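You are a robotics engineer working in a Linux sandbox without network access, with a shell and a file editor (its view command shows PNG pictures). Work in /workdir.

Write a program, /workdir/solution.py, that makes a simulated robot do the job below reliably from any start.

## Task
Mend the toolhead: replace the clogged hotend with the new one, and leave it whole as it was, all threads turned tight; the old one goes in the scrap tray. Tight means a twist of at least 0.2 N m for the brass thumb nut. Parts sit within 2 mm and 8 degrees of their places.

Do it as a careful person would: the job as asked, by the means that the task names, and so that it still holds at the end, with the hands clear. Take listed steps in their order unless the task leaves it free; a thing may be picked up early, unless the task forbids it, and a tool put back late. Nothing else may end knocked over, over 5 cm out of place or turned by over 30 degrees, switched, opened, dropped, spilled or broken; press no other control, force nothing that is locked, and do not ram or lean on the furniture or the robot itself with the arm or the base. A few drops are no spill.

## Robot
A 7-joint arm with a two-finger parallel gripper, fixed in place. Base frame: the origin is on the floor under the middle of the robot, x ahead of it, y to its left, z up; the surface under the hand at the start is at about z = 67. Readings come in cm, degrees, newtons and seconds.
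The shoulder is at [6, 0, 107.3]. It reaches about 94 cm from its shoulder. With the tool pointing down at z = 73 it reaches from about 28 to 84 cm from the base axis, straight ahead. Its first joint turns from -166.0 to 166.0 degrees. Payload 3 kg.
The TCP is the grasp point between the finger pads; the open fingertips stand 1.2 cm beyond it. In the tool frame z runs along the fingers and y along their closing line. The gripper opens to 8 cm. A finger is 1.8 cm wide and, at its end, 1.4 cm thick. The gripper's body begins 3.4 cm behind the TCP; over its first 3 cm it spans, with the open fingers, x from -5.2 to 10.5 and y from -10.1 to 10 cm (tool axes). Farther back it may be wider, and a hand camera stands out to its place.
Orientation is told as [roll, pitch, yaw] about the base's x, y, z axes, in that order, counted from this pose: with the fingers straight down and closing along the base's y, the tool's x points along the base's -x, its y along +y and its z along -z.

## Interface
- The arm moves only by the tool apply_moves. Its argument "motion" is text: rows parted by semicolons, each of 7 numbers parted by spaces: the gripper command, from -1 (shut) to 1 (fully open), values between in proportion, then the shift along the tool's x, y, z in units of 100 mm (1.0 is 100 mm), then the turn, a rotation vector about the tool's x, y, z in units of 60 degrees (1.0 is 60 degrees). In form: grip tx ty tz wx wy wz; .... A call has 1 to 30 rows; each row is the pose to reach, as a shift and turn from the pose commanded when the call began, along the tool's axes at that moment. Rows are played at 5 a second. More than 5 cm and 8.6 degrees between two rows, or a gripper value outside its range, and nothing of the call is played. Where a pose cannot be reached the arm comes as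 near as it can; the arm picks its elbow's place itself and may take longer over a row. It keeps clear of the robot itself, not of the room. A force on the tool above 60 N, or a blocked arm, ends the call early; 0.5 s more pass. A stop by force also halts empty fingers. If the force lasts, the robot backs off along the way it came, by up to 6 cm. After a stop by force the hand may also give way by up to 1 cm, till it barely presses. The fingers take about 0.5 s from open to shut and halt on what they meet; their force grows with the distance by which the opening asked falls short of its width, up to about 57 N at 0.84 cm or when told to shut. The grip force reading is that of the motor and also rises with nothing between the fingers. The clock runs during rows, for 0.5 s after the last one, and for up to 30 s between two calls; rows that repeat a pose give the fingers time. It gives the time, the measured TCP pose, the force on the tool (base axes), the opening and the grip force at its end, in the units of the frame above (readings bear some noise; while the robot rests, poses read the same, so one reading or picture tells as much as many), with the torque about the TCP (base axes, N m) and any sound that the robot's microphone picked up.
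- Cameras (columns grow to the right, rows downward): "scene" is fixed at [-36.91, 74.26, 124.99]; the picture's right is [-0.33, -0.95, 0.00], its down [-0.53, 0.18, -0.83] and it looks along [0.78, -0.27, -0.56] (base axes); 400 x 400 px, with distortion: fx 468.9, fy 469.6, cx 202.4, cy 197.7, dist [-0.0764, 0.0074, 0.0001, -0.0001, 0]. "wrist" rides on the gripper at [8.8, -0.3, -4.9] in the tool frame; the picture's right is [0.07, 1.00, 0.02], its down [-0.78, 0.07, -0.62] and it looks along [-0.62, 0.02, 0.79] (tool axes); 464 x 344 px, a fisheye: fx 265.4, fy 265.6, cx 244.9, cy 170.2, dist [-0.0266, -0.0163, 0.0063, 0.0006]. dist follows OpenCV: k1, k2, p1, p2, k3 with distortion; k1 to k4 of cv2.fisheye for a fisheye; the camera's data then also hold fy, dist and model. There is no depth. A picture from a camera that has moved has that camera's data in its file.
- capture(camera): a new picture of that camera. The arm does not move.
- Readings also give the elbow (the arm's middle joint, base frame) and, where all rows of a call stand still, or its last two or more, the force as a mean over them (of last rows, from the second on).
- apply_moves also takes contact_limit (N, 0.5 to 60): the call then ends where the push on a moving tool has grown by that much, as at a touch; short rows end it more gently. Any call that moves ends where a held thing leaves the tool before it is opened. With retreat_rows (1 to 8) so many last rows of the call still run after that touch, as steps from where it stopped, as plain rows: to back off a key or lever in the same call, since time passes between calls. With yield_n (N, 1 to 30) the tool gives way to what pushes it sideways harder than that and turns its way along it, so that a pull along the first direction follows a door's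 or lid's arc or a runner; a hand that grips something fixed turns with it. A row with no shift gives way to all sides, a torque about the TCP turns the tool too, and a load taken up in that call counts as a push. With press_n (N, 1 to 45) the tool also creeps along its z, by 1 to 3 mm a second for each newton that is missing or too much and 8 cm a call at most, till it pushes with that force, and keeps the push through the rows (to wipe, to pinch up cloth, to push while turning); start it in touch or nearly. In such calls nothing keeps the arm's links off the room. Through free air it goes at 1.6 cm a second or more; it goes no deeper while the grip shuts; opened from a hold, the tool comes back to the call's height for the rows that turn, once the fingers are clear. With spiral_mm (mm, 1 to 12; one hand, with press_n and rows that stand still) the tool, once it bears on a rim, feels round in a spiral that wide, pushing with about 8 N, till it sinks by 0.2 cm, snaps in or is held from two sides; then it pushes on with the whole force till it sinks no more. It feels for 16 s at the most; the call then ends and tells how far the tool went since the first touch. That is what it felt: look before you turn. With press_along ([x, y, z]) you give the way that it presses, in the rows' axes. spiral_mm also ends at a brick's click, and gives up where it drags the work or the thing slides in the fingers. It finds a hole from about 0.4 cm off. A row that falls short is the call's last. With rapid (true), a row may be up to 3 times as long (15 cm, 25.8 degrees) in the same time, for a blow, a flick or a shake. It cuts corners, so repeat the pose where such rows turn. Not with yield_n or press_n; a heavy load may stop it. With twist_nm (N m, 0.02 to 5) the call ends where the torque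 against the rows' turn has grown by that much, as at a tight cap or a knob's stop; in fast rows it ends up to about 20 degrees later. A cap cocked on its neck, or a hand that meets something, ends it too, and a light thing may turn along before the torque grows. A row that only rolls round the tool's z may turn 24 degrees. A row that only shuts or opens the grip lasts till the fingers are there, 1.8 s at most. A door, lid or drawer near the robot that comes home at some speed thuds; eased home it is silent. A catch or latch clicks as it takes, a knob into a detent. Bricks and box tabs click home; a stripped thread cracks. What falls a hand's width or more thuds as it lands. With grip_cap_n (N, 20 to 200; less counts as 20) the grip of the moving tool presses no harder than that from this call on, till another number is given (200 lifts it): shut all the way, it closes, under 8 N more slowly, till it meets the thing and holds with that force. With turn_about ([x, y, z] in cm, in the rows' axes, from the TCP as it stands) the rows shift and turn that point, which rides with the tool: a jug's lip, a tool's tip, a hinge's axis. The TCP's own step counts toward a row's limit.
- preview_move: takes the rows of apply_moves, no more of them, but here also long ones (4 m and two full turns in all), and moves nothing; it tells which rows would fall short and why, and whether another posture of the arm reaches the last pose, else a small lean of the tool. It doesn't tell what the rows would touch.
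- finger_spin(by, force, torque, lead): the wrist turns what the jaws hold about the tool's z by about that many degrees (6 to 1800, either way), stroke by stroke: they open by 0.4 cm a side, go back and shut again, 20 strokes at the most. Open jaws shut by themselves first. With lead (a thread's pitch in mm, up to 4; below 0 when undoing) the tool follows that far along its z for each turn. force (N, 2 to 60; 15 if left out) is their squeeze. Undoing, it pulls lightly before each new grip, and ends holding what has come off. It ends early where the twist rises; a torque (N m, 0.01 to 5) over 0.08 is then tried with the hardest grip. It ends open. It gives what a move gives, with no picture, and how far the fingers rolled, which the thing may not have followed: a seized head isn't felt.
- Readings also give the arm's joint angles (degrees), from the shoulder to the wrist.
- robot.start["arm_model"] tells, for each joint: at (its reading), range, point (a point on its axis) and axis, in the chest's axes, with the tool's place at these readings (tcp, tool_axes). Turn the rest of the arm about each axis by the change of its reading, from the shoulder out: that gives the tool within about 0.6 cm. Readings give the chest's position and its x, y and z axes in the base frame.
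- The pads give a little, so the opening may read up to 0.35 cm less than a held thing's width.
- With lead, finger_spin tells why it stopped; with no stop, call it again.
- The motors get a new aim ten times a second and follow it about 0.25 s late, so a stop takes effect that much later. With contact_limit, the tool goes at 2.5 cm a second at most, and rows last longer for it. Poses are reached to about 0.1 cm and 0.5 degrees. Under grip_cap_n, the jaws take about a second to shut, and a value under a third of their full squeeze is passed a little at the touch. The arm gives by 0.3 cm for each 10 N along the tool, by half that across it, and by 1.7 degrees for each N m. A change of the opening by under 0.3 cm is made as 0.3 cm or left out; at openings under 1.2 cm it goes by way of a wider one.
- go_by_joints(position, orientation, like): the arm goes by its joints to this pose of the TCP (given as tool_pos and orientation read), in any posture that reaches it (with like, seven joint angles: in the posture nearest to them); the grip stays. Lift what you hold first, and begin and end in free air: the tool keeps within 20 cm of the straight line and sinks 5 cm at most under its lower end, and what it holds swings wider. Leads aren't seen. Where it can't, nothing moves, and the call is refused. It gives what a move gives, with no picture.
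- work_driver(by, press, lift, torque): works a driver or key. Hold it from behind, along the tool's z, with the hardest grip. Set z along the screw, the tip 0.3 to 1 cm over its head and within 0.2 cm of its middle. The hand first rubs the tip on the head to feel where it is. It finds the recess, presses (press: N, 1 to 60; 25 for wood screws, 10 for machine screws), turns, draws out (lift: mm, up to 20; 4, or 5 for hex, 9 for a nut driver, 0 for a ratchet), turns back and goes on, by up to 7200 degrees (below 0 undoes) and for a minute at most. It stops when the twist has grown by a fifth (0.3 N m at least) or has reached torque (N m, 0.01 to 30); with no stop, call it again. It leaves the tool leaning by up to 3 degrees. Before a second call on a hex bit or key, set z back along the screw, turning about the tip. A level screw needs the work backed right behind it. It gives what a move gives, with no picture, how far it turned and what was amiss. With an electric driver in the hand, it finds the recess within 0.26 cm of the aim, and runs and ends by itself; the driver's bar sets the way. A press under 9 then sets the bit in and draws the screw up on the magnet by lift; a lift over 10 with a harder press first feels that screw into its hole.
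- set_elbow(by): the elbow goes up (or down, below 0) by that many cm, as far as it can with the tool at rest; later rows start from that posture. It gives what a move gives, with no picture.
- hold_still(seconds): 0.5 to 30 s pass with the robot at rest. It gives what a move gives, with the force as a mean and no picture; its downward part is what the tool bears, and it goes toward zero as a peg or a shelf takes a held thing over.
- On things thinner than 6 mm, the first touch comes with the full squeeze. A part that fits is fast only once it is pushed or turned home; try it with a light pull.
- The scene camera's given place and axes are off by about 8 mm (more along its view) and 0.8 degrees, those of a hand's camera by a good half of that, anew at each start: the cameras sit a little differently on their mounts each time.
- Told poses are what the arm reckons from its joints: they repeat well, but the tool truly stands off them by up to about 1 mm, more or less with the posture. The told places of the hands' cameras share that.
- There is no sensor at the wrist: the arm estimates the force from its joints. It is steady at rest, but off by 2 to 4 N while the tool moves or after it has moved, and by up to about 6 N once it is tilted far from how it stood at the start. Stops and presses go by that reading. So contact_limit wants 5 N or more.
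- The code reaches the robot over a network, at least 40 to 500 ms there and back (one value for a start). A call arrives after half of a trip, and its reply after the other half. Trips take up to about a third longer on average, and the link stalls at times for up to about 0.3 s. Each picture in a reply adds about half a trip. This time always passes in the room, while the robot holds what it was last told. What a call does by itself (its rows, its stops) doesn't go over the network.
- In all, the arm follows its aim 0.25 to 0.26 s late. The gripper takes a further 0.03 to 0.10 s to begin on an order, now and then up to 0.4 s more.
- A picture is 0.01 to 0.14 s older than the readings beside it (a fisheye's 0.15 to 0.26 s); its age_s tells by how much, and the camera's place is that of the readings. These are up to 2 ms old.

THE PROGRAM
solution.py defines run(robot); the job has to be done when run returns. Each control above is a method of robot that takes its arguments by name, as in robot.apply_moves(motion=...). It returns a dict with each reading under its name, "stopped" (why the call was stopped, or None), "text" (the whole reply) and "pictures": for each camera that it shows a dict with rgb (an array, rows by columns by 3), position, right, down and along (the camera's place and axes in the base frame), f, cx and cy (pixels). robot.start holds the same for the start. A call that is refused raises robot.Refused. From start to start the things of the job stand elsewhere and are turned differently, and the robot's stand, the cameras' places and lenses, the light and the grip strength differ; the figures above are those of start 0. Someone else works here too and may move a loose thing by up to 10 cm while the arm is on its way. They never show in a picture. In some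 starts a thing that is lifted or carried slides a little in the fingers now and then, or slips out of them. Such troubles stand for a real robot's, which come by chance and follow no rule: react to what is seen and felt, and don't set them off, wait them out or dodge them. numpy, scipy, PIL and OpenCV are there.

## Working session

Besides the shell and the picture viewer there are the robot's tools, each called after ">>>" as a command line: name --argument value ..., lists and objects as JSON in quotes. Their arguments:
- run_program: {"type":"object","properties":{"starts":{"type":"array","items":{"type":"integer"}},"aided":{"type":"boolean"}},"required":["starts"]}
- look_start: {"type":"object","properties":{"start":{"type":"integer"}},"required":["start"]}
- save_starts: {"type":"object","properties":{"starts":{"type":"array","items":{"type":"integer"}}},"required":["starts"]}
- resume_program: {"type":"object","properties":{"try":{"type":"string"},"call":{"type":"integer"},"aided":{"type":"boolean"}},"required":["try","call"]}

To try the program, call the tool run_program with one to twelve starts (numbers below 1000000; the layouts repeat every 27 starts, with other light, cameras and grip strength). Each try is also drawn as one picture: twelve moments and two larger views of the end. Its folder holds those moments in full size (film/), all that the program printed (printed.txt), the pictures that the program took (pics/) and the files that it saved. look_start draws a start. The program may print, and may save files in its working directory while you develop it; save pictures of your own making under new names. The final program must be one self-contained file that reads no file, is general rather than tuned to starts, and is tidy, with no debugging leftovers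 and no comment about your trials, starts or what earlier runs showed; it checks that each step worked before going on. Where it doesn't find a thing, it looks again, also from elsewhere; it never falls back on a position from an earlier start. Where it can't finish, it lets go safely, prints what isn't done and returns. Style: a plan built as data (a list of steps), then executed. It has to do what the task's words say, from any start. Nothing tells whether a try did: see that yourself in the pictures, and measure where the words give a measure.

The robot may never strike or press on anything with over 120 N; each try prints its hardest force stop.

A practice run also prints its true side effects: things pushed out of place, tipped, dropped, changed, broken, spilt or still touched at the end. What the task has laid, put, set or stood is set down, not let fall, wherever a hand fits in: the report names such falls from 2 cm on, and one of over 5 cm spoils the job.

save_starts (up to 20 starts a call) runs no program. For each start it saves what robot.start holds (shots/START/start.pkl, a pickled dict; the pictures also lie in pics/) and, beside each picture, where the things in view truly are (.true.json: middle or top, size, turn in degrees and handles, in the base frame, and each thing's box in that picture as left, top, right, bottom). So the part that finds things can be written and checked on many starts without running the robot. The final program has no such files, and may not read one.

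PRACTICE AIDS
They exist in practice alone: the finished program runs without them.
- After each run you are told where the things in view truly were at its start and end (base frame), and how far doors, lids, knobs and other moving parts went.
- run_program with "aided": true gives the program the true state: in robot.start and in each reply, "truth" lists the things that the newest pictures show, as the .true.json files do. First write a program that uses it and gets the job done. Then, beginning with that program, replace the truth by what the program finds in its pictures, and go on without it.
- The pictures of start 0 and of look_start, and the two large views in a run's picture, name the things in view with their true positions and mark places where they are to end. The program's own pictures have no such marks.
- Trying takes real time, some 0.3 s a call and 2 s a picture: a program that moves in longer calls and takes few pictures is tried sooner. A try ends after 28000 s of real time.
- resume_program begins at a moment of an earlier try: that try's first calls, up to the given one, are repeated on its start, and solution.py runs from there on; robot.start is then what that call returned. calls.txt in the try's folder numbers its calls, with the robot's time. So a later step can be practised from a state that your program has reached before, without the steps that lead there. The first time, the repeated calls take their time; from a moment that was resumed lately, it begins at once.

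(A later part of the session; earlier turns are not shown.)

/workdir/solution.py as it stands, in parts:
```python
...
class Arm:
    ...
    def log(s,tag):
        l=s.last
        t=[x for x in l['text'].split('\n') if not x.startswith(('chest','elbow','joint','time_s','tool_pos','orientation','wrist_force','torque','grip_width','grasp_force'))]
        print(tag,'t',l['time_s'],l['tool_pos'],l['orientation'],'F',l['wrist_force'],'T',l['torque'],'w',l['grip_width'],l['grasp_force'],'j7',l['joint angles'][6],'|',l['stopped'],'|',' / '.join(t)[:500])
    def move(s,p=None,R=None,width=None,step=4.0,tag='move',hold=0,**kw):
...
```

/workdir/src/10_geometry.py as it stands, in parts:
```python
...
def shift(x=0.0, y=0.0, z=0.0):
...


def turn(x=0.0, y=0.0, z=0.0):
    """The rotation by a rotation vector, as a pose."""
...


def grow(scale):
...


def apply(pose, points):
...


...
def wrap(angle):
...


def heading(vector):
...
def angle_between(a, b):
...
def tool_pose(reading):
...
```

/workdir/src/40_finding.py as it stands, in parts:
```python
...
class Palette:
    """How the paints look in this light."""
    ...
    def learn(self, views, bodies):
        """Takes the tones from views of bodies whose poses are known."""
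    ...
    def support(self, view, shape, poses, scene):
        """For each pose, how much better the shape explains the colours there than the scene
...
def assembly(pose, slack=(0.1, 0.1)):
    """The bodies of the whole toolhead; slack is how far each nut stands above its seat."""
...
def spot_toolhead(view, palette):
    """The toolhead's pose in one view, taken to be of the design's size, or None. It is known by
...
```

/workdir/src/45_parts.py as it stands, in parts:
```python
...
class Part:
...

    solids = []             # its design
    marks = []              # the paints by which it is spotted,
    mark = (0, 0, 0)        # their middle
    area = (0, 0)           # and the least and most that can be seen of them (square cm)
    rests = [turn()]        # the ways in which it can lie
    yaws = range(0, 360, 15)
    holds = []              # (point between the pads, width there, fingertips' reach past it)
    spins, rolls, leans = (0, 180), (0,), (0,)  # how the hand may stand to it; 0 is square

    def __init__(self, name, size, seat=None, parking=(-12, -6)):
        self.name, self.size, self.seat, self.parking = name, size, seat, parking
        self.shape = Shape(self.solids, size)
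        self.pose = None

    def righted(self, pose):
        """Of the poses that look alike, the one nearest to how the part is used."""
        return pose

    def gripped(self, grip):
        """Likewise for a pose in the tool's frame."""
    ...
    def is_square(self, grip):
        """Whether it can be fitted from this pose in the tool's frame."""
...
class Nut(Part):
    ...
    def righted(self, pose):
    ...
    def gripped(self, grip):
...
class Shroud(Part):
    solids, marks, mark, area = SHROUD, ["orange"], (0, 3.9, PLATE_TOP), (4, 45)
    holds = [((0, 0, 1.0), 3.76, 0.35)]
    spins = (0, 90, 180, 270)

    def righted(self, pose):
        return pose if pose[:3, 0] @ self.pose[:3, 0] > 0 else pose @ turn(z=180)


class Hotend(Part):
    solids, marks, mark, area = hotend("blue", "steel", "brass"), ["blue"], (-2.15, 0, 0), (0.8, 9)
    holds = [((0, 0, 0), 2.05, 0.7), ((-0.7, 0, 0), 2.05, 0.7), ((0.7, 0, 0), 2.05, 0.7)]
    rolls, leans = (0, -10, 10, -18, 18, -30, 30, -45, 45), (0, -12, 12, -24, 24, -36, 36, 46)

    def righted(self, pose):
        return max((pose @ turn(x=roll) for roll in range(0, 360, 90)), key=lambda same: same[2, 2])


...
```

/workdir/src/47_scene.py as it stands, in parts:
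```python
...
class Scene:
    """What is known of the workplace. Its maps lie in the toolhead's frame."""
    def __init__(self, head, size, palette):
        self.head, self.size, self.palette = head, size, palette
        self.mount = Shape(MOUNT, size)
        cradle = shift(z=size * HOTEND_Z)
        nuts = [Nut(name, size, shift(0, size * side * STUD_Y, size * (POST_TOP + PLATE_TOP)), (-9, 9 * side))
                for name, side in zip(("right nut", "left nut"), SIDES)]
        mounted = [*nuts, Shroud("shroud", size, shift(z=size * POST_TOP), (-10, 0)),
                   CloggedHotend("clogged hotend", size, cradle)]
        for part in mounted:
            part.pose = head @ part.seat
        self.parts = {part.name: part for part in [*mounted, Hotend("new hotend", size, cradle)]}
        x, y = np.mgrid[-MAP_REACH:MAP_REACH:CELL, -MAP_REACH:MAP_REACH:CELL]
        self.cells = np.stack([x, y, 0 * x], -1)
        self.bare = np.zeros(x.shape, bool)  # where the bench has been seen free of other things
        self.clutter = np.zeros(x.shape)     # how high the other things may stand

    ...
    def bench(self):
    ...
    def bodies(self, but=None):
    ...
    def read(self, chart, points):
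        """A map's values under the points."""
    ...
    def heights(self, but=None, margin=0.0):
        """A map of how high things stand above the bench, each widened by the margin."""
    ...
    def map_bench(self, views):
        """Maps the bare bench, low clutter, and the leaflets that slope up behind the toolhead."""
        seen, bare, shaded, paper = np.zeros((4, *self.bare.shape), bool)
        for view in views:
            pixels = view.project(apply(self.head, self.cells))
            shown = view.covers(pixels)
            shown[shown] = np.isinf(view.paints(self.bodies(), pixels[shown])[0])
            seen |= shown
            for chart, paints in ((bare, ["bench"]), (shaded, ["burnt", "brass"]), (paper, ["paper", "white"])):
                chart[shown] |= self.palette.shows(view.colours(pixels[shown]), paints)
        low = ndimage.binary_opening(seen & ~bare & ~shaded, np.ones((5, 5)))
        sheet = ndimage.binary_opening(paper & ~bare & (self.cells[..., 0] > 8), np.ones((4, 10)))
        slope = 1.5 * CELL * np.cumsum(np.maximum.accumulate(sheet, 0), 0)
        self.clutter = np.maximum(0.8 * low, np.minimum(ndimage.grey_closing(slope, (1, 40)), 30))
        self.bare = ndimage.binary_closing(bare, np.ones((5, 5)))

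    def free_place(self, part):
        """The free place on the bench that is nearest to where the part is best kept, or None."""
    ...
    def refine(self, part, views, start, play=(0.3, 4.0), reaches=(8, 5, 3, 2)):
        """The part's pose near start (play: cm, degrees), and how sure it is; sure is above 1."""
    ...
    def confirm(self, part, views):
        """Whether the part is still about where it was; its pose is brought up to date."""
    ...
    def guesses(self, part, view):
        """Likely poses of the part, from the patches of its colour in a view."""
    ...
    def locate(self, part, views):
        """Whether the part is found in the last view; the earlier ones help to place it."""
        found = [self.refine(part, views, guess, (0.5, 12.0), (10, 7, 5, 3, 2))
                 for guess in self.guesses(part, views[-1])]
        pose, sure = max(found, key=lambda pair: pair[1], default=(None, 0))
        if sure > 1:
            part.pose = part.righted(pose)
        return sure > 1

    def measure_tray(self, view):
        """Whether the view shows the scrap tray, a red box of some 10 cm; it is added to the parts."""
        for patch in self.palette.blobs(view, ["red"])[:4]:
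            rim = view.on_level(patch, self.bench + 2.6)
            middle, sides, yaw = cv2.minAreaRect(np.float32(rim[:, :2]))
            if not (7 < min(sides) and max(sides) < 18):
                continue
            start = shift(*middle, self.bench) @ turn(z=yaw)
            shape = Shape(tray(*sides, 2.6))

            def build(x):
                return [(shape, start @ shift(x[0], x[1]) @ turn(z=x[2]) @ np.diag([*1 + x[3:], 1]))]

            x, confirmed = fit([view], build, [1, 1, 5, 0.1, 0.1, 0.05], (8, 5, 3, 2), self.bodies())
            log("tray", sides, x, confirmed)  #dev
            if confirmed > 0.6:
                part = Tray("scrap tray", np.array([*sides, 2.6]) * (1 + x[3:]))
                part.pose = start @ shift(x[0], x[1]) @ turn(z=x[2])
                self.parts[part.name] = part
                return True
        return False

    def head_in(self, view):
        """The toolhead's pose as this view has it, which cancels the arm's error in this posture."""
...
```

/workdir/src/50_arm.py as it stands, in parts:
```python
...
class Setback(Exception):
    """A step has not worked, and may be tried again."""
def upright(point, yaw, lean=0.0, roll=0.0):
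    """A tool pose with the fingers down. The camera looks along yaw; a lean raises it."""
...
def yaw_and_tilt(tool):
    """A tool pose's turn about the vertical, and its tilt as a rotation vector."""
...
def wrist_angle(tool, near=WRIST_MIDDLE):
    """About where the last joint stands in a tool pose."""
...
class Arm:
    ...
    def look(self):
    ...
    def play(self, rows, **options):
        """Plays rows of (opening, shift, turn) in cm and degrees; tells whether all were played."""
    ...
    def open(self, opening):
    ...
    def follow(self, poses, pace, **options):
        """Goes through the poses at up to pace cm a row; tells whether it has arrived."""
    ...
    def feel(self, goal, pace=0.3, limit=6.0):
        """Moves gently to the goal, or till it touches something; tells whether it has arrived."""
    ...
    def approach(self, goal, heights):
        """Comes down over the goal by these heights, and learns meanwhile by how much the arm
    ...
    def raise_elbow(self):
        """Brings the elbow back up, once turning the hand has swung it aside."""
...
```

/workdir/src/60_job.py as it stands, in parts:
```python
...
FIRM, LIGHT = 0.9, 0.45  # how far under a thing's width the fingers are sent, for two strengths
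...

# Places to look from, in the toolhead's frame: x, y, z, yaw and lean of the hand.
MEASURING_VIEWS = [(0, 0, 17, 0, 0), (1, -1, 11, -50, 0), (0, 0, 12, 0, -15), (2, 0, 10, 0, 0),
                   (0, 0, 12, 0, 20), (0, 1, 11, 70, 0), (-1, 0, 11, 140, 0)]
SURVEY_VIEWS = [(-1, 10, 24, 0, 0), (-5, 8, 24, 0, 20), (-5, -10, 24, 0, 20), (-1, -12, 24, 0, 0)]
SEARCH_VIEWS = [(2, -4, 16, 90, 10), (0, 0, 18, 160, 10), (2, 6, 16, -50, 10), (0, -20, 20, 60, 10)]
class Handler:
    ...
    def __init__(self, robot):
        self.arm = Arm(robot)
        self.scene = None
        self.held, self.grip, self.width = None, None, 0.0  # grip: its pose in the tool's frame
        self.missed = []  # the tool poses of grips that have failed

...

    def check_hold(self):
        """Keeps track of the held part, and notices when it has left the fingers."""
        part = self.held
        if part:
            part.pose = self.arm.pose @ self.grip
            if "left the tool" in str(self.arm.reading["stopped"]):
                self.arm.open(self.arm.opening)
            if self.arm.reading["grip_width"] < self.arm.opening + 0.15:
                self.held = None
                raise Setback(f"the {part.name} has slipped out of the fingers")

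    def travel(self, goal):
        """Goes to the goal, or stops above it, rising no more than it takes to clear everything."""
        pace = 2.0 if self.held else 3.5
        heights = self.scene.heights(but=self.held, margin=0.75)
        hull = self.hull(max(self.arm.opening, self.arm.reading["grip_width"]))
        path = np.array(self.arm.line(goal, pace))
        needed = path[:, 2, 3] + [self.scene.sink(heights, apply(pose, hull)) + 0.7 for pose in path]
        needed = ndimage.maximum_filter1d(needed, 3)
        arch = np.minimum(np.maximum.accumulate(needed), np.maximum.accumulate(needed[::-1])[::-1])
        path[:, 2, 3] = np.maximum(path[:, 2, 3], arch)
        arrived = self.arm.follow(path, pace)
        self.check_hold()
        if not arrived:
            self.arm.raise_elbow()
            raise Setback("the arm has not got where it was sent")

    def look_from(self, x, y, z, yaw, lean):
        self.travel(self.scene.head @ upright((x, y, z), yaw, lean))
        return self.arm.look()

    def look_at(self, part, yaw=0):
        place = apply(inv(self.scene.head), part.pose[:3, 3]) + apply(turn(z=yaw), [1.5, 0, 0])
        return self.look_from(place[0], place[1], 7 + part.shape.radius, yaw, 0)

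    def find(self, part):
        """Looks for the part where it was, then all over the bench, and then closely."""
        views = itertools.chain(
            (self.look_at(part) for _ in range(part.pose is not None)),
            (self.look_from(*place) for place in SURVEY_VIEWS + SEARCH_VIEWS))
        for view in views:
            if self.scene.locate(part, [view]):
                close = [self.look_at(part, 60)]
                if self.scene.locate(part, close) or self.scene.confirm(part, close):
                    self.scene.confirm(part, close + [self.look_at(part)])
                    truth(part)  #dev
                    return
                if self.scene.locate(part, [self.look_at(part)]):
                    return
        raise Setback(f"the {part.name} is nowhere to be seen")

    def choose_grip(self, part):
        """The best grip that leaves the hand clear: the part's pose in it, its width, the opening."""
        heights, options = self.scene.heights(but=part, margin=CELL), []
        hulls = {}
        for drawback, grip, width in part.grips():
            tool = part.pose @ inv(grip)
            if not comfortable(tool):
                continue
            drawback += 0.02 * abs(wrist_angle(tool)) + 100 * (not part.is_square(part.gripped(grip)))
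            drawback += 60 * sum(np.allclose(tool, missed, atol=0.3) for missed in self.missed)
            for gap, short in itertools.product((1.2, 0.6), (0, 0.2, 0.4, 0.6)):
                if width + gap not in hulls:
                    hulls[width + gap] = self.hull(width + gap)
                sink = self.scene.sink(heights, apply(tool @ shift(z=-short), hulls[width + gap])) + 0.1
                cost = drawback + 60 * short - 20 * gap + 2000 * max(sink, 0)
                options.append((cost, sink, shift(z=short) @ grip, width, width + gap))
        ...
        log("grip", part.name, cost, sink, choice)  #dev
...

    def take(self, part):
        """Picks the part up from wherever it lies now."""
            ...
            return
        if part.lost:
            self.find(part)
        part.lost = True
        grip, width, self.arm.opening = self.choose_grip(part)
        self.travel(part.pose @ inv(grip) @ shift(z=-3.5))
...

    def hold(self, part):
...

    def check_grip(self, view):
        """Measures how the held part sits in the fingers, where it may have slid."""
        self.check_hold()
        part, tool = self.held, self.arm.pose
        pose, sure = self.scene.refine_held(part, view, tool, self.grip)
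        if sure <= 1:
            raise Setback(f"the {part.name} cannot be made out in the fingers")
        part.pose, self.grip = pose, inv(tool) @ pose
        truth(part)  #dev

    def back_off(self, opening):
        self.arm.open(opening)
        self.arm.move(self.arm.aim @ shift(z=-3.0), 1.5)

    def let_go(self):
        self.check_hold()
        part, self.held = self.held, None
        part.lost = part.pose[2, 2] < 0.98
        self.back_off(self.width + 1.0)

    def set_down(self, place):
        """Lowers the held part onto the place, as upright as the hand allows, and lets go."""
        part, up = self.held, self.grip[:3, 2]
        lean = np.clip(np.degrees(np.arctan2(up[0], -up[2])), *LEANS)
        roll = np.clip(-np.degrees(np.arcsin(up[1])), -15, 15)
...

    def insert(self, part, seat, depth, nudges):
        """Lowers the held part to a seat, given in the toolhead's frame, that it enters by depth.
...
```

```bash
cd /workdir && python - <<'E'
s=open('src/60_job.py').read()
a=s.index('    def check_hold'); b=s.index('    def travel')
s=s[:a]+'''    def check_hold(self):
        """Keeps track of the held part, and notices when it has left the fingers."""
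        part, reading = self.held, self.arm.reading
        if not part:
            return
        part.pose = self.arm.pose @ self.grip
        if "left the tool" in str(reading["stopped"]) or reading["grip_width"] < self.width - 0.4:
            self.width = self.arm.open(0.0)
            if self.width < 0.25:
                self.held = None
                raise Setback(f"the {part.name} has slipped out of the fingers")

'''+s[b:]
a=s.index('    def look_from'); b=s.index('    def choose_grip')
s=s[:a]+'''    def look_from(self, x, y, z, yaw, lean):
        if not self.held:
            self.arm.opening = 8.0
        self.travel(self.scene.head @ upright((x, y, z), yaw, lean))
        return self.arm.look()

    def look_at(self, part, yaw=0):
        x, y, _ = apply(inv(self.scene.head), part.pose[:3, 3]) + apply(turn(z=yaw), [1.5, 0, 0])
        return self.look_from(x, y, 6 + part.shape.radius, yaw, 0)

    def find(self, part):
        """Looks for the part where it was, then all over the bench; a new place is checked closely."""
        before = part.pose
        views = itertools.chain([] if before is None else [self.look_at(part)],
                                (self.look_from(*place) for place in SURVEY_VIEWS + SEARCH_VIEWS))
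        for view in views:
            if not self.scene.locate(part, [view]):
                continue
            truth(part)  #dev
            if before is not None and np.allclose(part.pose, before, atol=0.25):
                return
            side = self.look_at(part, 60)
            helpful = [side] if self.scene.locate(part, [side]) else []
            if self.scene.locate(part, helpful + [self.look_at(part)]) or helpful:
                truth(part)  #dev
                return
        part.pose = None
        raise Setback(f"the {part.name} is nowhere to be seen")

'''+s[b:]
s=s.replace('''        if part.lost:
            self.find(part)
        part.lost = True
''','''        self.find(part)
''')
s=s.replace('''        part, self.held = self.held, None
        part.lost = part.pose[2, 2] < 0.98
''','''        self.held = None
''')
a=s.index('    def check_grip'); b=s.index('    def back_off')
s=s[:a]+'''    def check_grip(self, view):
        """Measures how the held part sits in the fingers, where it may have slid; tells whether
        it could be made out."""
        self.check_hold()
        grip = self.scene.in_hand(self.held, view, self.arm.pose, self.grip)
        if grip is not None:
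            self.grip = self.held.gripped(grip)
            self.check_hold()  #dev
            truth(self.held)  #dev
        return grip is not None

'''+s[b:]
s=s.replace('''        part, up = self.held, self.grip[:3, 2]
''','''        self.check_grip(self.arm.look())
        part, up = self.held, self.grip[:3, 2]
''')
a=s.index('    def insert')
s=s[:a]+'''    def set_aside(self, part):
        """Puts the part on a free place of the bench."""
        self.take(part)
        place = self.scene.free_place(part)
        if place is None:
            raise Setback("there is no free place on the bench")
        if not self.set_down(place):
            self.scene.bare &= norm(apply(self.scene.head, self.scene.cells) - place[:3, 3], axis=-1) > 3
            raise Setback(f"something is in the way under the {part.name}")

    def take_square(self, part):
        """Gets the part into the grip in which it is fitted, by way of the bench if need be."""
        for _ in range(5):
            self.take(part)
            if self.check_grip(self.arm.look()) and part.is_square(self.grip):
                return
            self.set_aside(part)
        raise Setback(f"the {part.name} cannot be taken squarely")

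    def insert(self, part, seat, depth, nudges, took=lambda: True):
        """Lowers the part to a seat, given in the toolhead's frame, that it enters by depth.
        Where it stands on an edge instead, or took() denies, it is tried a little to the side."""
        self.take_square(part)
        above = shift(z=depth + 0.7) @ self.scene.head @ seat
        self.travel(above @ inv(self.grip))
        for nudge in nudges:
            self.arm.feel(above @ inv(self.grip), 0.5)
            view = self.arm.look()
            if not (self.check_grip(view) and part.is_square(self.grip)):
                break
            goal = self.scene.head_in(view) @ shift(*nudge) @ seat @ inv(self.grip)
            aim = self.arm.approach(goal, [depth + 0.45, depth + 0.2])
            self.arm.feel(shift(z=-0.35) @ aim, 0.15, 7)
            self.check_hold()
            log("insert", part.name, nudge, (inv(self.scene.head) @ self.arm.pose - inv(self.scene.head) @ goal)[:3, 3])  #dev
            truth(part)  #dev
            if (self.arm.pose - goal)[2, 3] < 0.2 and took():
                return
            self.arm.feel(shift(z=(goal - self.arm.aim)[2, 3] + depth + 0.7) @ self.arm.aim, 0.5, 20)
        self.set_aside(part)
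        raise Setback(f"the {part.name} has not gone into its place")
'''
open('src/60_job.py','w').write(s)

s=open('src/47_scene.py').read()
s=s.replace('''        found = [self.refine(part, views, guess, (0.5, 12.0), (10, 7, 5, 3, 2))
                 for guess in self.guesses(part, views[-1])]
''','''        found = [self.refine(part, views, guess, (0.5, 12.0), (10, 7, 5, 3, 2))
                 for guess in self.guesses(part, views[-1])]
        if part.pose is not None:
            pose, sure = self.refine(part, views, part.pose)
            if sure > max([1] + [0.85 * other for _, other in found]):
                part.pose = pose
                return True
''')
s=s.replace("part.pose = part.righted(pose)","part.pose = self.head @ part.righted(inv(self.head) @ pose)")
s=s.replace('''    def measure_tray''','''    def in_hand(self, part, view, tool, grip):
        """The held part's pose in the tool's frame, near grip, or None if it isn't made out."""
        scene = self.bodies(but=part)
        slides = [shift(x, 0, z) @ turn(y=pitch) @ grip for x in np.linspace(-1, 1, 9)
                  for z in np.linspace(-0.75, 0.75, 7) for pitch in (-20, 0, 20)]
        gains = self.palette.support(view, part.shape, [tool @ slide for slide in [grip] + slides], scene)
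        found = []
        for start, favour in ((grip, 1.15), (slides[np.argmax(gains[1:])], 1.0)):
            def build(x):
                return [(part.shape, tool @ shift(*x[:3]) @ turn(*x[3:]) @ start)]

            x, confirmed = fit([view], build, [0.15, 0.04, 0.1, 1, 3, 1], (10, 6, 4, 2, 2), scene, 1.5)
            log("in_hand", part.name, x, confirmed, gains[0], gains.max())  #dev
            found.append((favour * confirmed, inv(tool) @ build(x)[0][1]))
        confirmed, grip = max(found, key=lambda pair: pair[0])
        return grip if confirmed > 0.3 else None

    def measure_tray''')
s=s.replace('''        sheet = ndimage''','''        self.clutter[:] = 0
        low &= ~ndimage.binary_propagation(low & (self.heights(margin=1.0) > 0), mask=low)
        sheet = ndimage''')
open('src/47_scene.py','w').write(s)
s=open('src/45_parts.py').read()
s=s.replace("pose if pose[:3, 0] @ self.pose[:3, 0] > 0 else","pose if pose[0, 0] > 0 else")
s=s.replace("Of the poses that look alike, the one","Of the poses (in the toolhead's frame) that look alike, the one")
open('src/45_parts.py','w').write(s)
E
mv src/60_job.py src/60_handler.py
cat > src/70_job.py <<'E'


# ---------------------------------------------------------------- the steps of the job

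STROKE = np.linspace(0, 239, 11)  # the rows of one stroke of the wrist
PITCH = 0.088                     # of the studs, at the design's size
TIGHT = 0.33                      # N m; well over the 0.2 asked, as the reading is noisy


class Job(Handler):

    def find_toolhead(self):
        """Looks round for the toolhead, and takes its size from two more views at different heights."""
        for swing, reach in SCAN:
            yaw = heading(self.home - SHOULDER) + swing
            point = SHOULDER + apply(turn(z=yaw), [reach, 0, (self.home - SHOULDER)[2]])
            self.arm.opening = 8.0
            self.arm.move(upright(point, yaw, 10))
            self.arm.raise_elbow()
            views = [self.arm.look()]
            palette = Palette(views[0])
            poses = [spot_toolhead(views[0], palette)]
            for above in ((0, -3, 27), (0, 3, 17)):
                if poses[-1] is not None:
                    self.arm.move(poses[-1] @ upright(above, 0, 10))
                    self.arm.raise_elbow()
                    views.append(self.arm.look())
                    poses.append(spot_toolhead(views[-1], palette))
            if poses[-1] is None:
                continue
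            far, near = ((pose - view.pose)[:3, 3] for pose, view in zip(poses[1:], views[1:]))
            size = (views[2].pose - views[1].pose)[:3, 3] @ (far - near) / norm(far - near) ** 2
            log("size", size)  #dev
            if 0.8 < size < 1.25:
                self.scene = Scene(shift(*(size - 1) * near) @ poses[-1], size, palette)
                return
        raise Setback("the toolhead is nowhere to be seen")

    def measure_toolhead(self):
        """Fits the toolhead's pose and size, and the camera's seat on the hand, to views from all
        round; a touch on the fan gives the height."""
        views = [self.look_from(*place) for place in MEASURING_VIEWS]
        self.calibrate(views, 0.0, 0.7, (14, 10, 6, 4, 3))
        self.arm.opening = 0.0
        touch = self.scene.head @ upright((0, 0, self.scene.size * (POST_TOP + FAN_TOP) + TIP), 90)
        self.travel(shift(z=1.5) @ touch)
        self.arm.feel(shift(z=-1.2) @ touch, 0.2)
        self.arm.move(shift(z=-0.12) @ self.arm.aim)
        rise = (self.arm.pose - touch)[2, 3]
        self.arm.move(shift(z=4) @ touch)
        if abs(rise) > 1.0:
            raise Setback("the fan is not felt where it is seen")
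        self.calibrate(views, rise, 0.003, (8, 4, 2, 2))
        self.scene.palette.learn(views, self.scene.bodies())

    def calibrate(self, views, rise, doubt, reaches):
        """Renews the scene from the views; the fan's top is higher by rise, give or take doubt."""
        scene, eye, top = self.scene, self.arm.eye, POST_TOP + FAN_TOP
        fan = scene.head @ shift(z=scene.size * top + rise)

        def build(x):
            for view in views:
                view.eye = eye @ shift(*x[5:8]) @ turn(*x[8:11])
            return assembly(fan @ shift(*x[:3]) @ turn(z=x[3]) @ grow(scene.size + x[4]) @ shift(z=-top), x[11:])

        spread = [0.6, 0.6, doubt, 2, 0.03] + [0.5] * 3 + [0.6] * 3 + [0.1] * 2
        x, confirmed = fit(views, build, spread, reaches, scene.bodies()[-1:])
        log("calibrate", rise, x, confirmed)  #dev
        if confirmed < 0.45:
            raise Setback("the views of the toolhead do not agree")
        size = scene.size + x[4]
        self.scene = Scene(build(x)[0][1] @ grow(1 / size), size, scene.palette)
        self.arm.eye = views[0].eye
        truth(self.scene.parts["shroud"])  #dev

    def survey(self):
        """Maps the bench, and makes sure that the tray and the new hotend are there."""
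        scene, new = self.scene, self.scene.parts["new hotend"]
        views = [self.look_from(*place) for place in SURVEY_VIEWS]
        scene.map_bench(views)
        more = (self.look_from(*place) for place in SEARCH_VIEWS)
        if not any(scene.measure_tray(view) for view in itertools.chain(views, more)):
            raise Setback("the scrap tray is nowhere to be seen")
        if not any(scene.locate(new, [view]) for view in views[::-1]):
            self.find(new)
        truth(new), truth(scene.parts["scrap tray"])  #dev
        scene.map_bench(views)

    def at_nut(self, nut, wrist=None, yaw=0.0, deeper=0.0):
        """Brings the open fingers round a nut on its stud, with their tips just above the fan."""
        size = self.scene.size
        point = (*nut.seat[:2, 3], size * (POST_TOP + FAN_TOP) + TIP + 0.12 - deeper)
        if wrist is not None:
            yaw = wrist_angle(self.scene.head @ upright(point, 0)) - wrist
        tool = self.scene.head @ upright(point, yaw)
        self.width = size * nut.holds[0][1]
        self.arm.open(self.width + 0.8)
        if norm((self.arm.aim - tool)[:2, 3]) > 0.4:
            self.travel(tool)
        else:
            self.arm.move(shift(z=max((tool - self.arm.aim)[2, 3], 0)) @ self.arm.aim)
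            self.arm.move(shift(z=(self.arm.aim - tool)[2, 3]) @ tool)
        if not self.arm.feel(tool, 0.4):
            self.back_off(self.width + 1.2)
            raise Setback(f"the fingers do not get round the {nut.name}")

    def stroke(self, sense, squeeze, **options):
        """Opens the fingers, winds them back, grips the nut and turns it (sense 1 does it up)."""
        rows = [(self.width + 0.7, 0, 0, 0, 0, 0, -sense * angle) for angle in STROKE]
        rows += [(self.width - squeeze, 0, 0, 0, 0, 0, -sense * angle) for angle in STROKE[::-1]]
        return self.arm.play(rows, **options)

    def on_thread(self, pull):
        """Whether the gripped nut resists a light pull. If it doesn't, it stays lifted."""
        aim = self.arm.aim
        self.arm.follow([shift(z=pull) @ aim] * 2, 1.0)
        lag = pull - (self.arm.pose - aim)[2, 3]
        log("lag", lag, self.arm.reading["wrist_force"], nutz())  #dev
        held_back = lag > 0.35 * pull or not self.arm.move(shift(z=1.2) @ aim, 0.3, contact_limit=8)
        if held_back:
            self.arm.move(aim)
        return held_back

    def unscrew(self, nut):
        """Breaks the nut loose with a deep grip, then turns it by strokes till it lifts off."""
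        self.at_nut(nut, yaw=60, deeper=0.5)
        if abs(self.arm.open(self.width - FIRM) - self.width) > 0.4:
            raise Setback(f"the {nut.name} is not between the fingers")
        self.arm.move(self.arm.aim @ turn(z=-60))
        self.at_nut(nut, WRIST_MIDDLE - 120)
        for _ in range(24):
            if not self.stroke(-1, FIRM):
                break
            if not self.on_thread(0.45):
                nut.pose = self.scene.head @ shift(*nut.seat[:2, 3], self.scene.size * STUD_TOP + 1.1)
                self.hold(nut)
                self.check_hold()
                return
        raise Setback(f"the {nut.name} has not come off")

    def scrap(self, part):
        """Lays the part in the scrap tray."""
        bin_ = self.scene.parts["scrap tray"]
        self.find(bin_)
        self.take(part)
        self.travel(shift(*(bin_.pose - part.pose)[:2, 3], 2) @ self.arm.aim)
        if not self.scene.confirm(bin_, [self.arm.look()]):
            raise Setback("the scrap tray is no longer where it was")
        if not self.set_down(shift(*bin_.pose[:2, 3], self.scene.bench + 0.4)):
            raise Setback("the tray's floor is not where it was expected")
        self.find(part)
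        if norm((part.pose - bin_.pose)[:2, 3]) > 3:
            raise Setback(f"the {part.name} is not in the tray")

    def refit(self, part):
        """Puts the hotend or the shroud in its place, and checks how it sits."""
        self.insert(part, part.seat, self.scene.size * part.entry, part.nudges)
        self.let_go()
        view = self.look_from(2, 0, 9, 0, 0)
        seen = self.scene.confirm(part, [view])
        off = inv(self.scene.head_in(view) @ part.seat) @ part.pose
        log("sits", part.name, seen, off[:3, 3], angle_between(off[:3, 2], UP))  #dev
        truth(part)  #dev
        if not seen or norm(off[:3, 3]) > 0.3 or angle_between(off[:3, 2], UP) > 7:
            raise Setback(f"the {part.name} does not sit right")
        part.pose = self.scene.head @ part.seat

    def start_nut(self, nut):
        """Sets the nut on its stud and turns it, still in the same grip, till the thread holds."""
        def caught():
            axis, pressed = shift(*nut.pose[:3, 3]), shift(z=-0.12) @ self.arm.aim
            angles = np.linspace(0, wrist_angle(pressed) - WRIST_MIDDLE - 120, 30)
            self.arm.follow([axis @ turn(z=angle) @ inv(axis) @ pressed for angle in angles], 1.0)
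            self.arm.move(shift(z=0.08) @ self.arm.aim)
            self.check_hold()
            return self.on_thread(0.4)

        top = shift(*nut.seat[:2, 3], self.scene.size * STUD_TOP - 0.1) @ turn(z=135)
        self.insert(nut, top, 0.1, nut.nudges, caught)
        self.held, nut.pose = None, self.scene.head @ top

    def gap(self, nut):
        """How far the nut on its stud stands above its seat."""
        self.arm.open(self.width + 1.6)
        view = self.arm.look()
        seat = self.scene.head_in(view) @ nut.seat
        found = []
        for start in np.arange(0, 0.9, 0.2):
            def build(x):
                return [(nut.shape, seat @ shift(x[0], x[1], start + x[2]))]

            x, confirmed = fit([view], build, [0.004, 0.004, 0.2], (5, 3, 2), self.scene.bodies(but=nut))
            found.append((confirmed, start + x[2]))
        confirmed, gap = max(found)
        log("gap", nut.name, gap, confirmed, nutz())  #dev
        if confirmed < 0.25:
            raise Setback(f"the {nut.name} is not seen on its stud")
        nut.pose = self.scene.head @ nut.seat @ shift(z=gap)
        return gap

    def run_down(self, nut):
        """Turns the nut down with so light a grip that the fingers slip once it is seated."""
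        advance = self.scene.size * PITCH * STROKE[-1] / 360
        for _ in range(6):
            self.at_nut(nut, WRIST_MIDDLE + 120)
            gap = self.gap(nut)
            for _ in range(max(2, round(gap / advance) - 1)):
                if not self.stroke(1, LIGHT, twist_nm=0.45):
                    break
                log("stroke", self.arm.reading["torque"], nutz())  #dev
            if gap < 1.5 * advance:
                return
        raise Setback(f"the {nut.name} does not go down")

    def twists(self, count, step):
        """Turns on by small steps, and gives the twist felt after each."""
        for _ in range(count):
            self.arm.move(self.arm.aim @ turn(z=step))
            yield self.arm.reading["torque"][2]

    def tighten(self, nut):
        """Runs the nut down, then pulls it up with a deep, firm grip till it is felt to be tight."""
        self.run_down(nut)
        self.at_nut(nut, yaw=125, deeper=0.5)
        idle = np.mean(list(self.twists(8, 1.0)))
        self.arm.open(self.width - FIRM)
        felt = [0.0] * 3
        for twist in self.twists(26, 2.5):
            felt.append(twist - idle)
            if np.mean(felt[-4:]) > TIGHT:
                break
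        log("tight", idle, np.array(felt[3:]), nutz())  #dev
        self.back_off(self.width + 0.8)
        log("after", nutz())  #dev
        if np.mean(felt[-4:]) <= TIGHT and np.mean(felt[-16:]) < 0.28:
            raise Setback(f"the {nut.name} is not tight yet")
        print(f"{nut.name} tightened to about {np.mean(felt[-3:]):.2f} N m")

    def inspect(self):
        """Withdraws the hand, and checks from above that everything is where it belongs."""
        view = self.look_from(-2, 5, 20, 0, 5)
        for name in ("shroud", "right nut", "left nut"):
            if not self.scene.confirm(self.scene.parts[name], [view]):
                raise Setback(f"the {name} is not seen in its place")

    def give_up(self):
        """Sets down what is held, and takes the hand clear."""
        try:
            if self.held:
                self.set_aside(self.held)
        except (Setback, self.arm.robot.Refused):
            self.arm.feel(shift(z=-12) @ self.arm.aim, 0.5)
        self.arm.open(min(self.arm.reading["grip_width"] + 1.0, 8.0))
        if self.scene:
            self.arm.move(shift(z=self.scene.bench + 20 - self.arm.aim[2, 3]) @ self.arm.aim)
E
cat > src/80_plan.py <<'E'


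# ---------------------------------------------------------------- the plan

PLAN = [
    ("find the toolhead", Job.find_toolhead),
    ("measure the toolhead", Job.measure_toolhead),
    ("look over the bench", Job.survey),
    ("unscrew the right nut", Job.unscrew, "right nut"),
    ("set the right nut aside", Job.set_aside, "right nut"),
    ("unscrew the left nut", Job.unscrew, "left nut"),
    ("set the left nut aside", Job.set_aside, "left nut"),
    ("take off the shroud", Job.set_aside, "shroud"),
    ("put the clogged hotend in the scrap tray", Job.scrap, "clogged hotend"),
    ("fit the new hotend", Job.refit, "new hotend"),
    ("put the shroud back", Job.refit, "shroud"),
    ("start the right nut", Job.start_nut, "right nut"),
    ("tighten the right nut", Job.tighten, "right nut"),
    ("start the left nut", Job.start_nut, "left nut"),
    ("tighten the left nut", Job.tighten, "left nut"),
    ("check the finished toolhead", Job.inspect),
]
ATTEMPTS = 6


def carry_out(job, what, step, *names):
    """Does one step of the plan, and again after a setback; tells whether it has worked."""
    for _ in range(ATTEMPTS):
        try:
            log("=====", what)  #dev
            step(job, *(job.scene.parts[name] for name in names))
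            return True
        except (Setback, job.arm.robot.Refused) as setback:
            print(f"{what}: {setback}")
    return False


def run(robot):
    job = Job(robot)
    DEV["job"] = job  #dev
    for done, step in enumerate(PLAN):
        if not carry_out(job, *step):
            job.give_up()
            print("Not done: " + "; ".join(what for what, *_ in PLAN[done:]))
            return
    print("The toolhead is mended.")
E
python - <<'E'
s=open('/workdir/src/60_handler.py').read()
s=s.replace("        self.scene = None\n","        self.home = self.arm.pose[:3, 3]\n        self.scene = None\n")
s=s.replace("# Places to look from","# Where the toolhead is looked for: degrees round from where the hand starts, and cm from the shoulder.\nSCAN = [(0, 48), (-30, 48), (-60, 48), (-20, 58), (15, 58), (45, 48), (10, 42), (-40, 42), (-90, 48), (-45, 56)]\n# Places to look from")
open('/workdir/src/60_handler.py','w').write(s)
s=open('/workdir/src/45_parts.py').read()
s=s.replace("0 is square\n","0 is square\n    entry = 0.0             # how deep it enters its seat\n    nudges = [(0, 0), (0, 0), (0.06, 0), (-0.06, 0), (0, 0.06), (0, -0.06), (0.12, 0), (-0.12, 0)]\n")
s=s.replace("    spins = (0, 90, 180, 270)\n","    spins = (0, 90, 180, 270)\n    entry = STUD_TOP - POST_TOP\n")
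s=s.replace("-36, 36, 46)\n","-36, 36, 46)\n    entry = 1.5\n")
open('/workdir/src/45_parts.py','w').write(s)
E
cat > dev/tail.py <<'E'


# ======================= development only =======================
import pickle, time as _time, traceback, builtins
np.set_printoptions(linewidth=250, precision=2, suppress=True)
DEV = dict(t=0, truth={}, shots=[], job=None, n=0)
_LOG = open('log.txt', 'w')
def log(*a):
    f = lambda x: f'{x:.2f}' if isinstance(x, (float, np.floating)) else str(x).replace('\n', '')
    _LOG.write(f"{DEV['t']:6.1f} " + ' '.join(f(x) for x in a) + '\n'); _LOG.flush()
def print(*a): log('PRINT', *a); builtins.print(*a)
def keep(pic, arm):
    p = dict(pic); j = DEV['job']; sc = j.scene
    p.update(tag=str(DEV['t']), truth=DEV['all'], p=arm.pose[:3, 3], R=arm.pose[:3, :3], w=arm.reading['grip_width'], eye=arm.eye)
    if sc: p.update(head=sc.head, size=sc.size, tones=sc.palette.tones.copy(), poses={k: v.pose for k, v in sc.parts.items()}, held=j.held and j.held.name, grip=j.grip,
                    tray=sc.parts['scrap tray'].solids if 'scrap tray' in sc.parts else None)
    DEV['shots'].append(p); log('shot', len(DEV['shots']) - 1)
_N = {'shroud': ('fan shroud', .75), 'right nut': ('brass thumb nut', .915), 'left nut': ('brass thumb nut', .915), 'new hotend': ('new hotend', 0), 'clogged hotend': ('clogged hotend', 0), 'scrap tray': ('scrap tray', 1.3)}
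def truth(part):
    name, z = _N[part.name]; sc = DEV['job'].scene; c = apply(part.pose, [0, 0, z * part.size]); H = inv(sc.head)
    ts = [t for t in DEV['all'] or [] if t['name'] == name and 'centre' in t]
    tilt = angle_between(part.pose[:3, 2], UP)
    if not ts: return log('  est', part.name, apply(H, c), 'yaw', heading((H @ part.pose)[:, 0]), 'tilt', tilt)
    t = min(ts, key=lambda t: norm(c - t['centre']))
    log('  est', part.name, apply(H, c), 'true', apply(H, t['centre']), 'err', H[:3, :3] @ (c - t['centre']), 'dyaw', wrap(heading(part.pose[:, 0]) - t['yaw'] - 90), 'tilt', tilt, t['foot_top_z'])
def nutz(): return [(t['foot_top_z'][0], t['yaw']) for t in DEV['all'] or [] if t['name'] == 'brass thumb nut']
class Spy:
    def __init__(s, r): s.r = r; s.start = r.start; s.Refused = r.Refused; DEV['all'] = r.start.get('truth')
    def __getattr__(s, name):
        def call(**kw):
            try: l = getattr(s.r, name)(**kw)
            except s.Refused as e: log('REFUSED', name, e, kw); raise
            DEV['all'] = l.get('truth'); DEV['n'] += 1
            if 'tool_pos' in l:
                DEV['t'] = l['time_s']; j = DEV['job']
                t = [x for x in l['text'].split('\n') if not x.startswith(('chest', 'elbow', 'joint', 'time_s', 'tool_pos', 'orientation', 'wrist_force', 'torque', 'grip_width', 'grasp_force', 'mean'))]
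                T = (inv(j.scene.head) if j.scene else np.eye(4)) @ tool_pose(l); y, tl = yaw_and_tilt(T)
                log('    .', DEV['n'], name[:5], T[:3, 3], f'{wrap(y):.1f}', tl[:2].round(1), 'F', l['wrist_force'], 'T', l['torque'][2], 'w', l['grip_width'], l['grasp_force'], np.round(l['joint angles']).astype(int), l['stopped'] or '', ' / '.join(t)[:200])
            return l
        return call
_run = run
def run(robot):
    c0 = _time.process_time()
    try: _run(Spy(robot))
    except Exception: log(traceback.format_exc().replace('\n', ' | ')); raise
    finally:
        log('cpu', _time.process_time() - c0); pickle.dump(DEV['shots'], open('shots.pkl', 'wb')); sc = DEV['job'].scene
        if sc: np.savez_compressed('map.npz', bare=sc.bare, clutter=sc.clutter, heights=sc.heights())
E
cat > dev/build.sh <<'E'
#!/bin/bash
# build.sh [final] | build.sh dev [extra.py]
cd /workdir
if [ "$1" = final ]; then cat src/*.py | grep -v '#dev$' > solution.py; else cat src/*.py dev/tail.py $2 > solution.py; fi
python -m py_compile solution.py && wc -l solution.py
E
chmod +x dev/build.sh; echo 'PLAN=PLAN[:3]' > /tmp/x.py; dev/build.sh dev /tmp/x.py
```

```text
1433 solution.py
```

>>> run_program --starts '[17,4]' --aided true

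```text
start 17: the program ran to its end; ended at 125 s after 90 calls; force stops 0; side effects: none; picture: runs/019_start17/film.png
truly, at the start (base frame, cm): new hotend middle [25.4, 66.1, 79.4], turned -47.0 degrees; fan shroud middle [17.2, 58.8, 82.8], turned -46.0 degrees; brass thumb nut middle [13.7, 62.4, 83.5], turned -46.0 degrees; brass thumb nut middle [20.8, 55.2, 83.6], turned 59.0 degrees; clogged hotend middle [17.2, 58.7, 80.8], turned -46.0 degrees; scrap tray top [2.8, 71.0, 78.6], turned -64.0 degrees
truly, at the end (base frame, cm): new hotend middle [25.4, 66.1, 79.4], turned -47.0 degrees; fan shroud middle [17.2, 58.8, 82.8], turned -46.0 degrees; brass thumb nut middle [13.7, 62.4, 83.5], turned -46.0 degrees; brass thumb nut middle [20.8, 55.2, 83.6], turned 59.0 degrees; clogged hotend middle [17.2, 58.7, 80.8], turned -46.0 degrees; scrap tray top [2.8, 71.0, 78.6], turned -64.0 degrees; scrap tray middle [2.8, 71.0, 79.7], turned -64.0 degrees; levelling wheel middle [-7.6, 80.8, 79.1], turned -92.0 degrees
measure the toolhead: the arm has not got where it was sent
measure the toolhead: the arm has not got where it was sent
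measure the toolhead: the arm has not got where it was sent
measure the toolhead: the arm has not got where it was sent
measure the toolhead: the arm has not got where it was sent
measure the toolhead: the arm has not got where it was sent
Not done: measure the toolhead; look over the bench

start 4: the program ran to its end; ended at 65 s after 50 calls; force stops 0; side effects: none; picture: runs/019_start4/film.png
truly, at the start (base frame, cm): new hotend middle [26.3, 76.5, 71.1], turned 75.0 degrees; fan shroud middle [21.6, 70.5, 74.3], turned -41.0 degrees; brass thumb nut middle [18.0, 73.7, 75.0], turned 125.0 degrees; brass thumb nut middle [25.2, 67.4, 75.1], turned 125.0 degrees; clogged hotend middle [21.6, 70.5, 72.4], turned -41.0 degrees; scrap tray top [11.3, 79.5, 70.4], turned -42.0 degrees; linear bearing middle [-11.3, 83.2, 71.1], turned -60.0 degrees
truly, at the end (base frame, cm): new hotend middle [26.3, 76.5, 71.1], turned 75.0 degrees; fan shroud middle [21.7, 70.5, 74.3], turned -41.0 degrees; brass thumb nut middle [18.0, 73.7, 75.0], turned 125.0 degrees; brass thumb nut middle [25.2, 67.4, 75.1], turned 125.0 degrees; clogged hotend middle [21.6, 70.5, 72.4], turned -41.0 degrees; scrap tray top [11.3, 79.5, 70.4], turned -42.0 degrees; toolhead leaflet middle [41.6, 88.7, 83.0], turned -59.0 degrees; scrap tray middle [11.3, 79.5, 71.3], turned -42.0 degrees
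The toolhead is mended.
```

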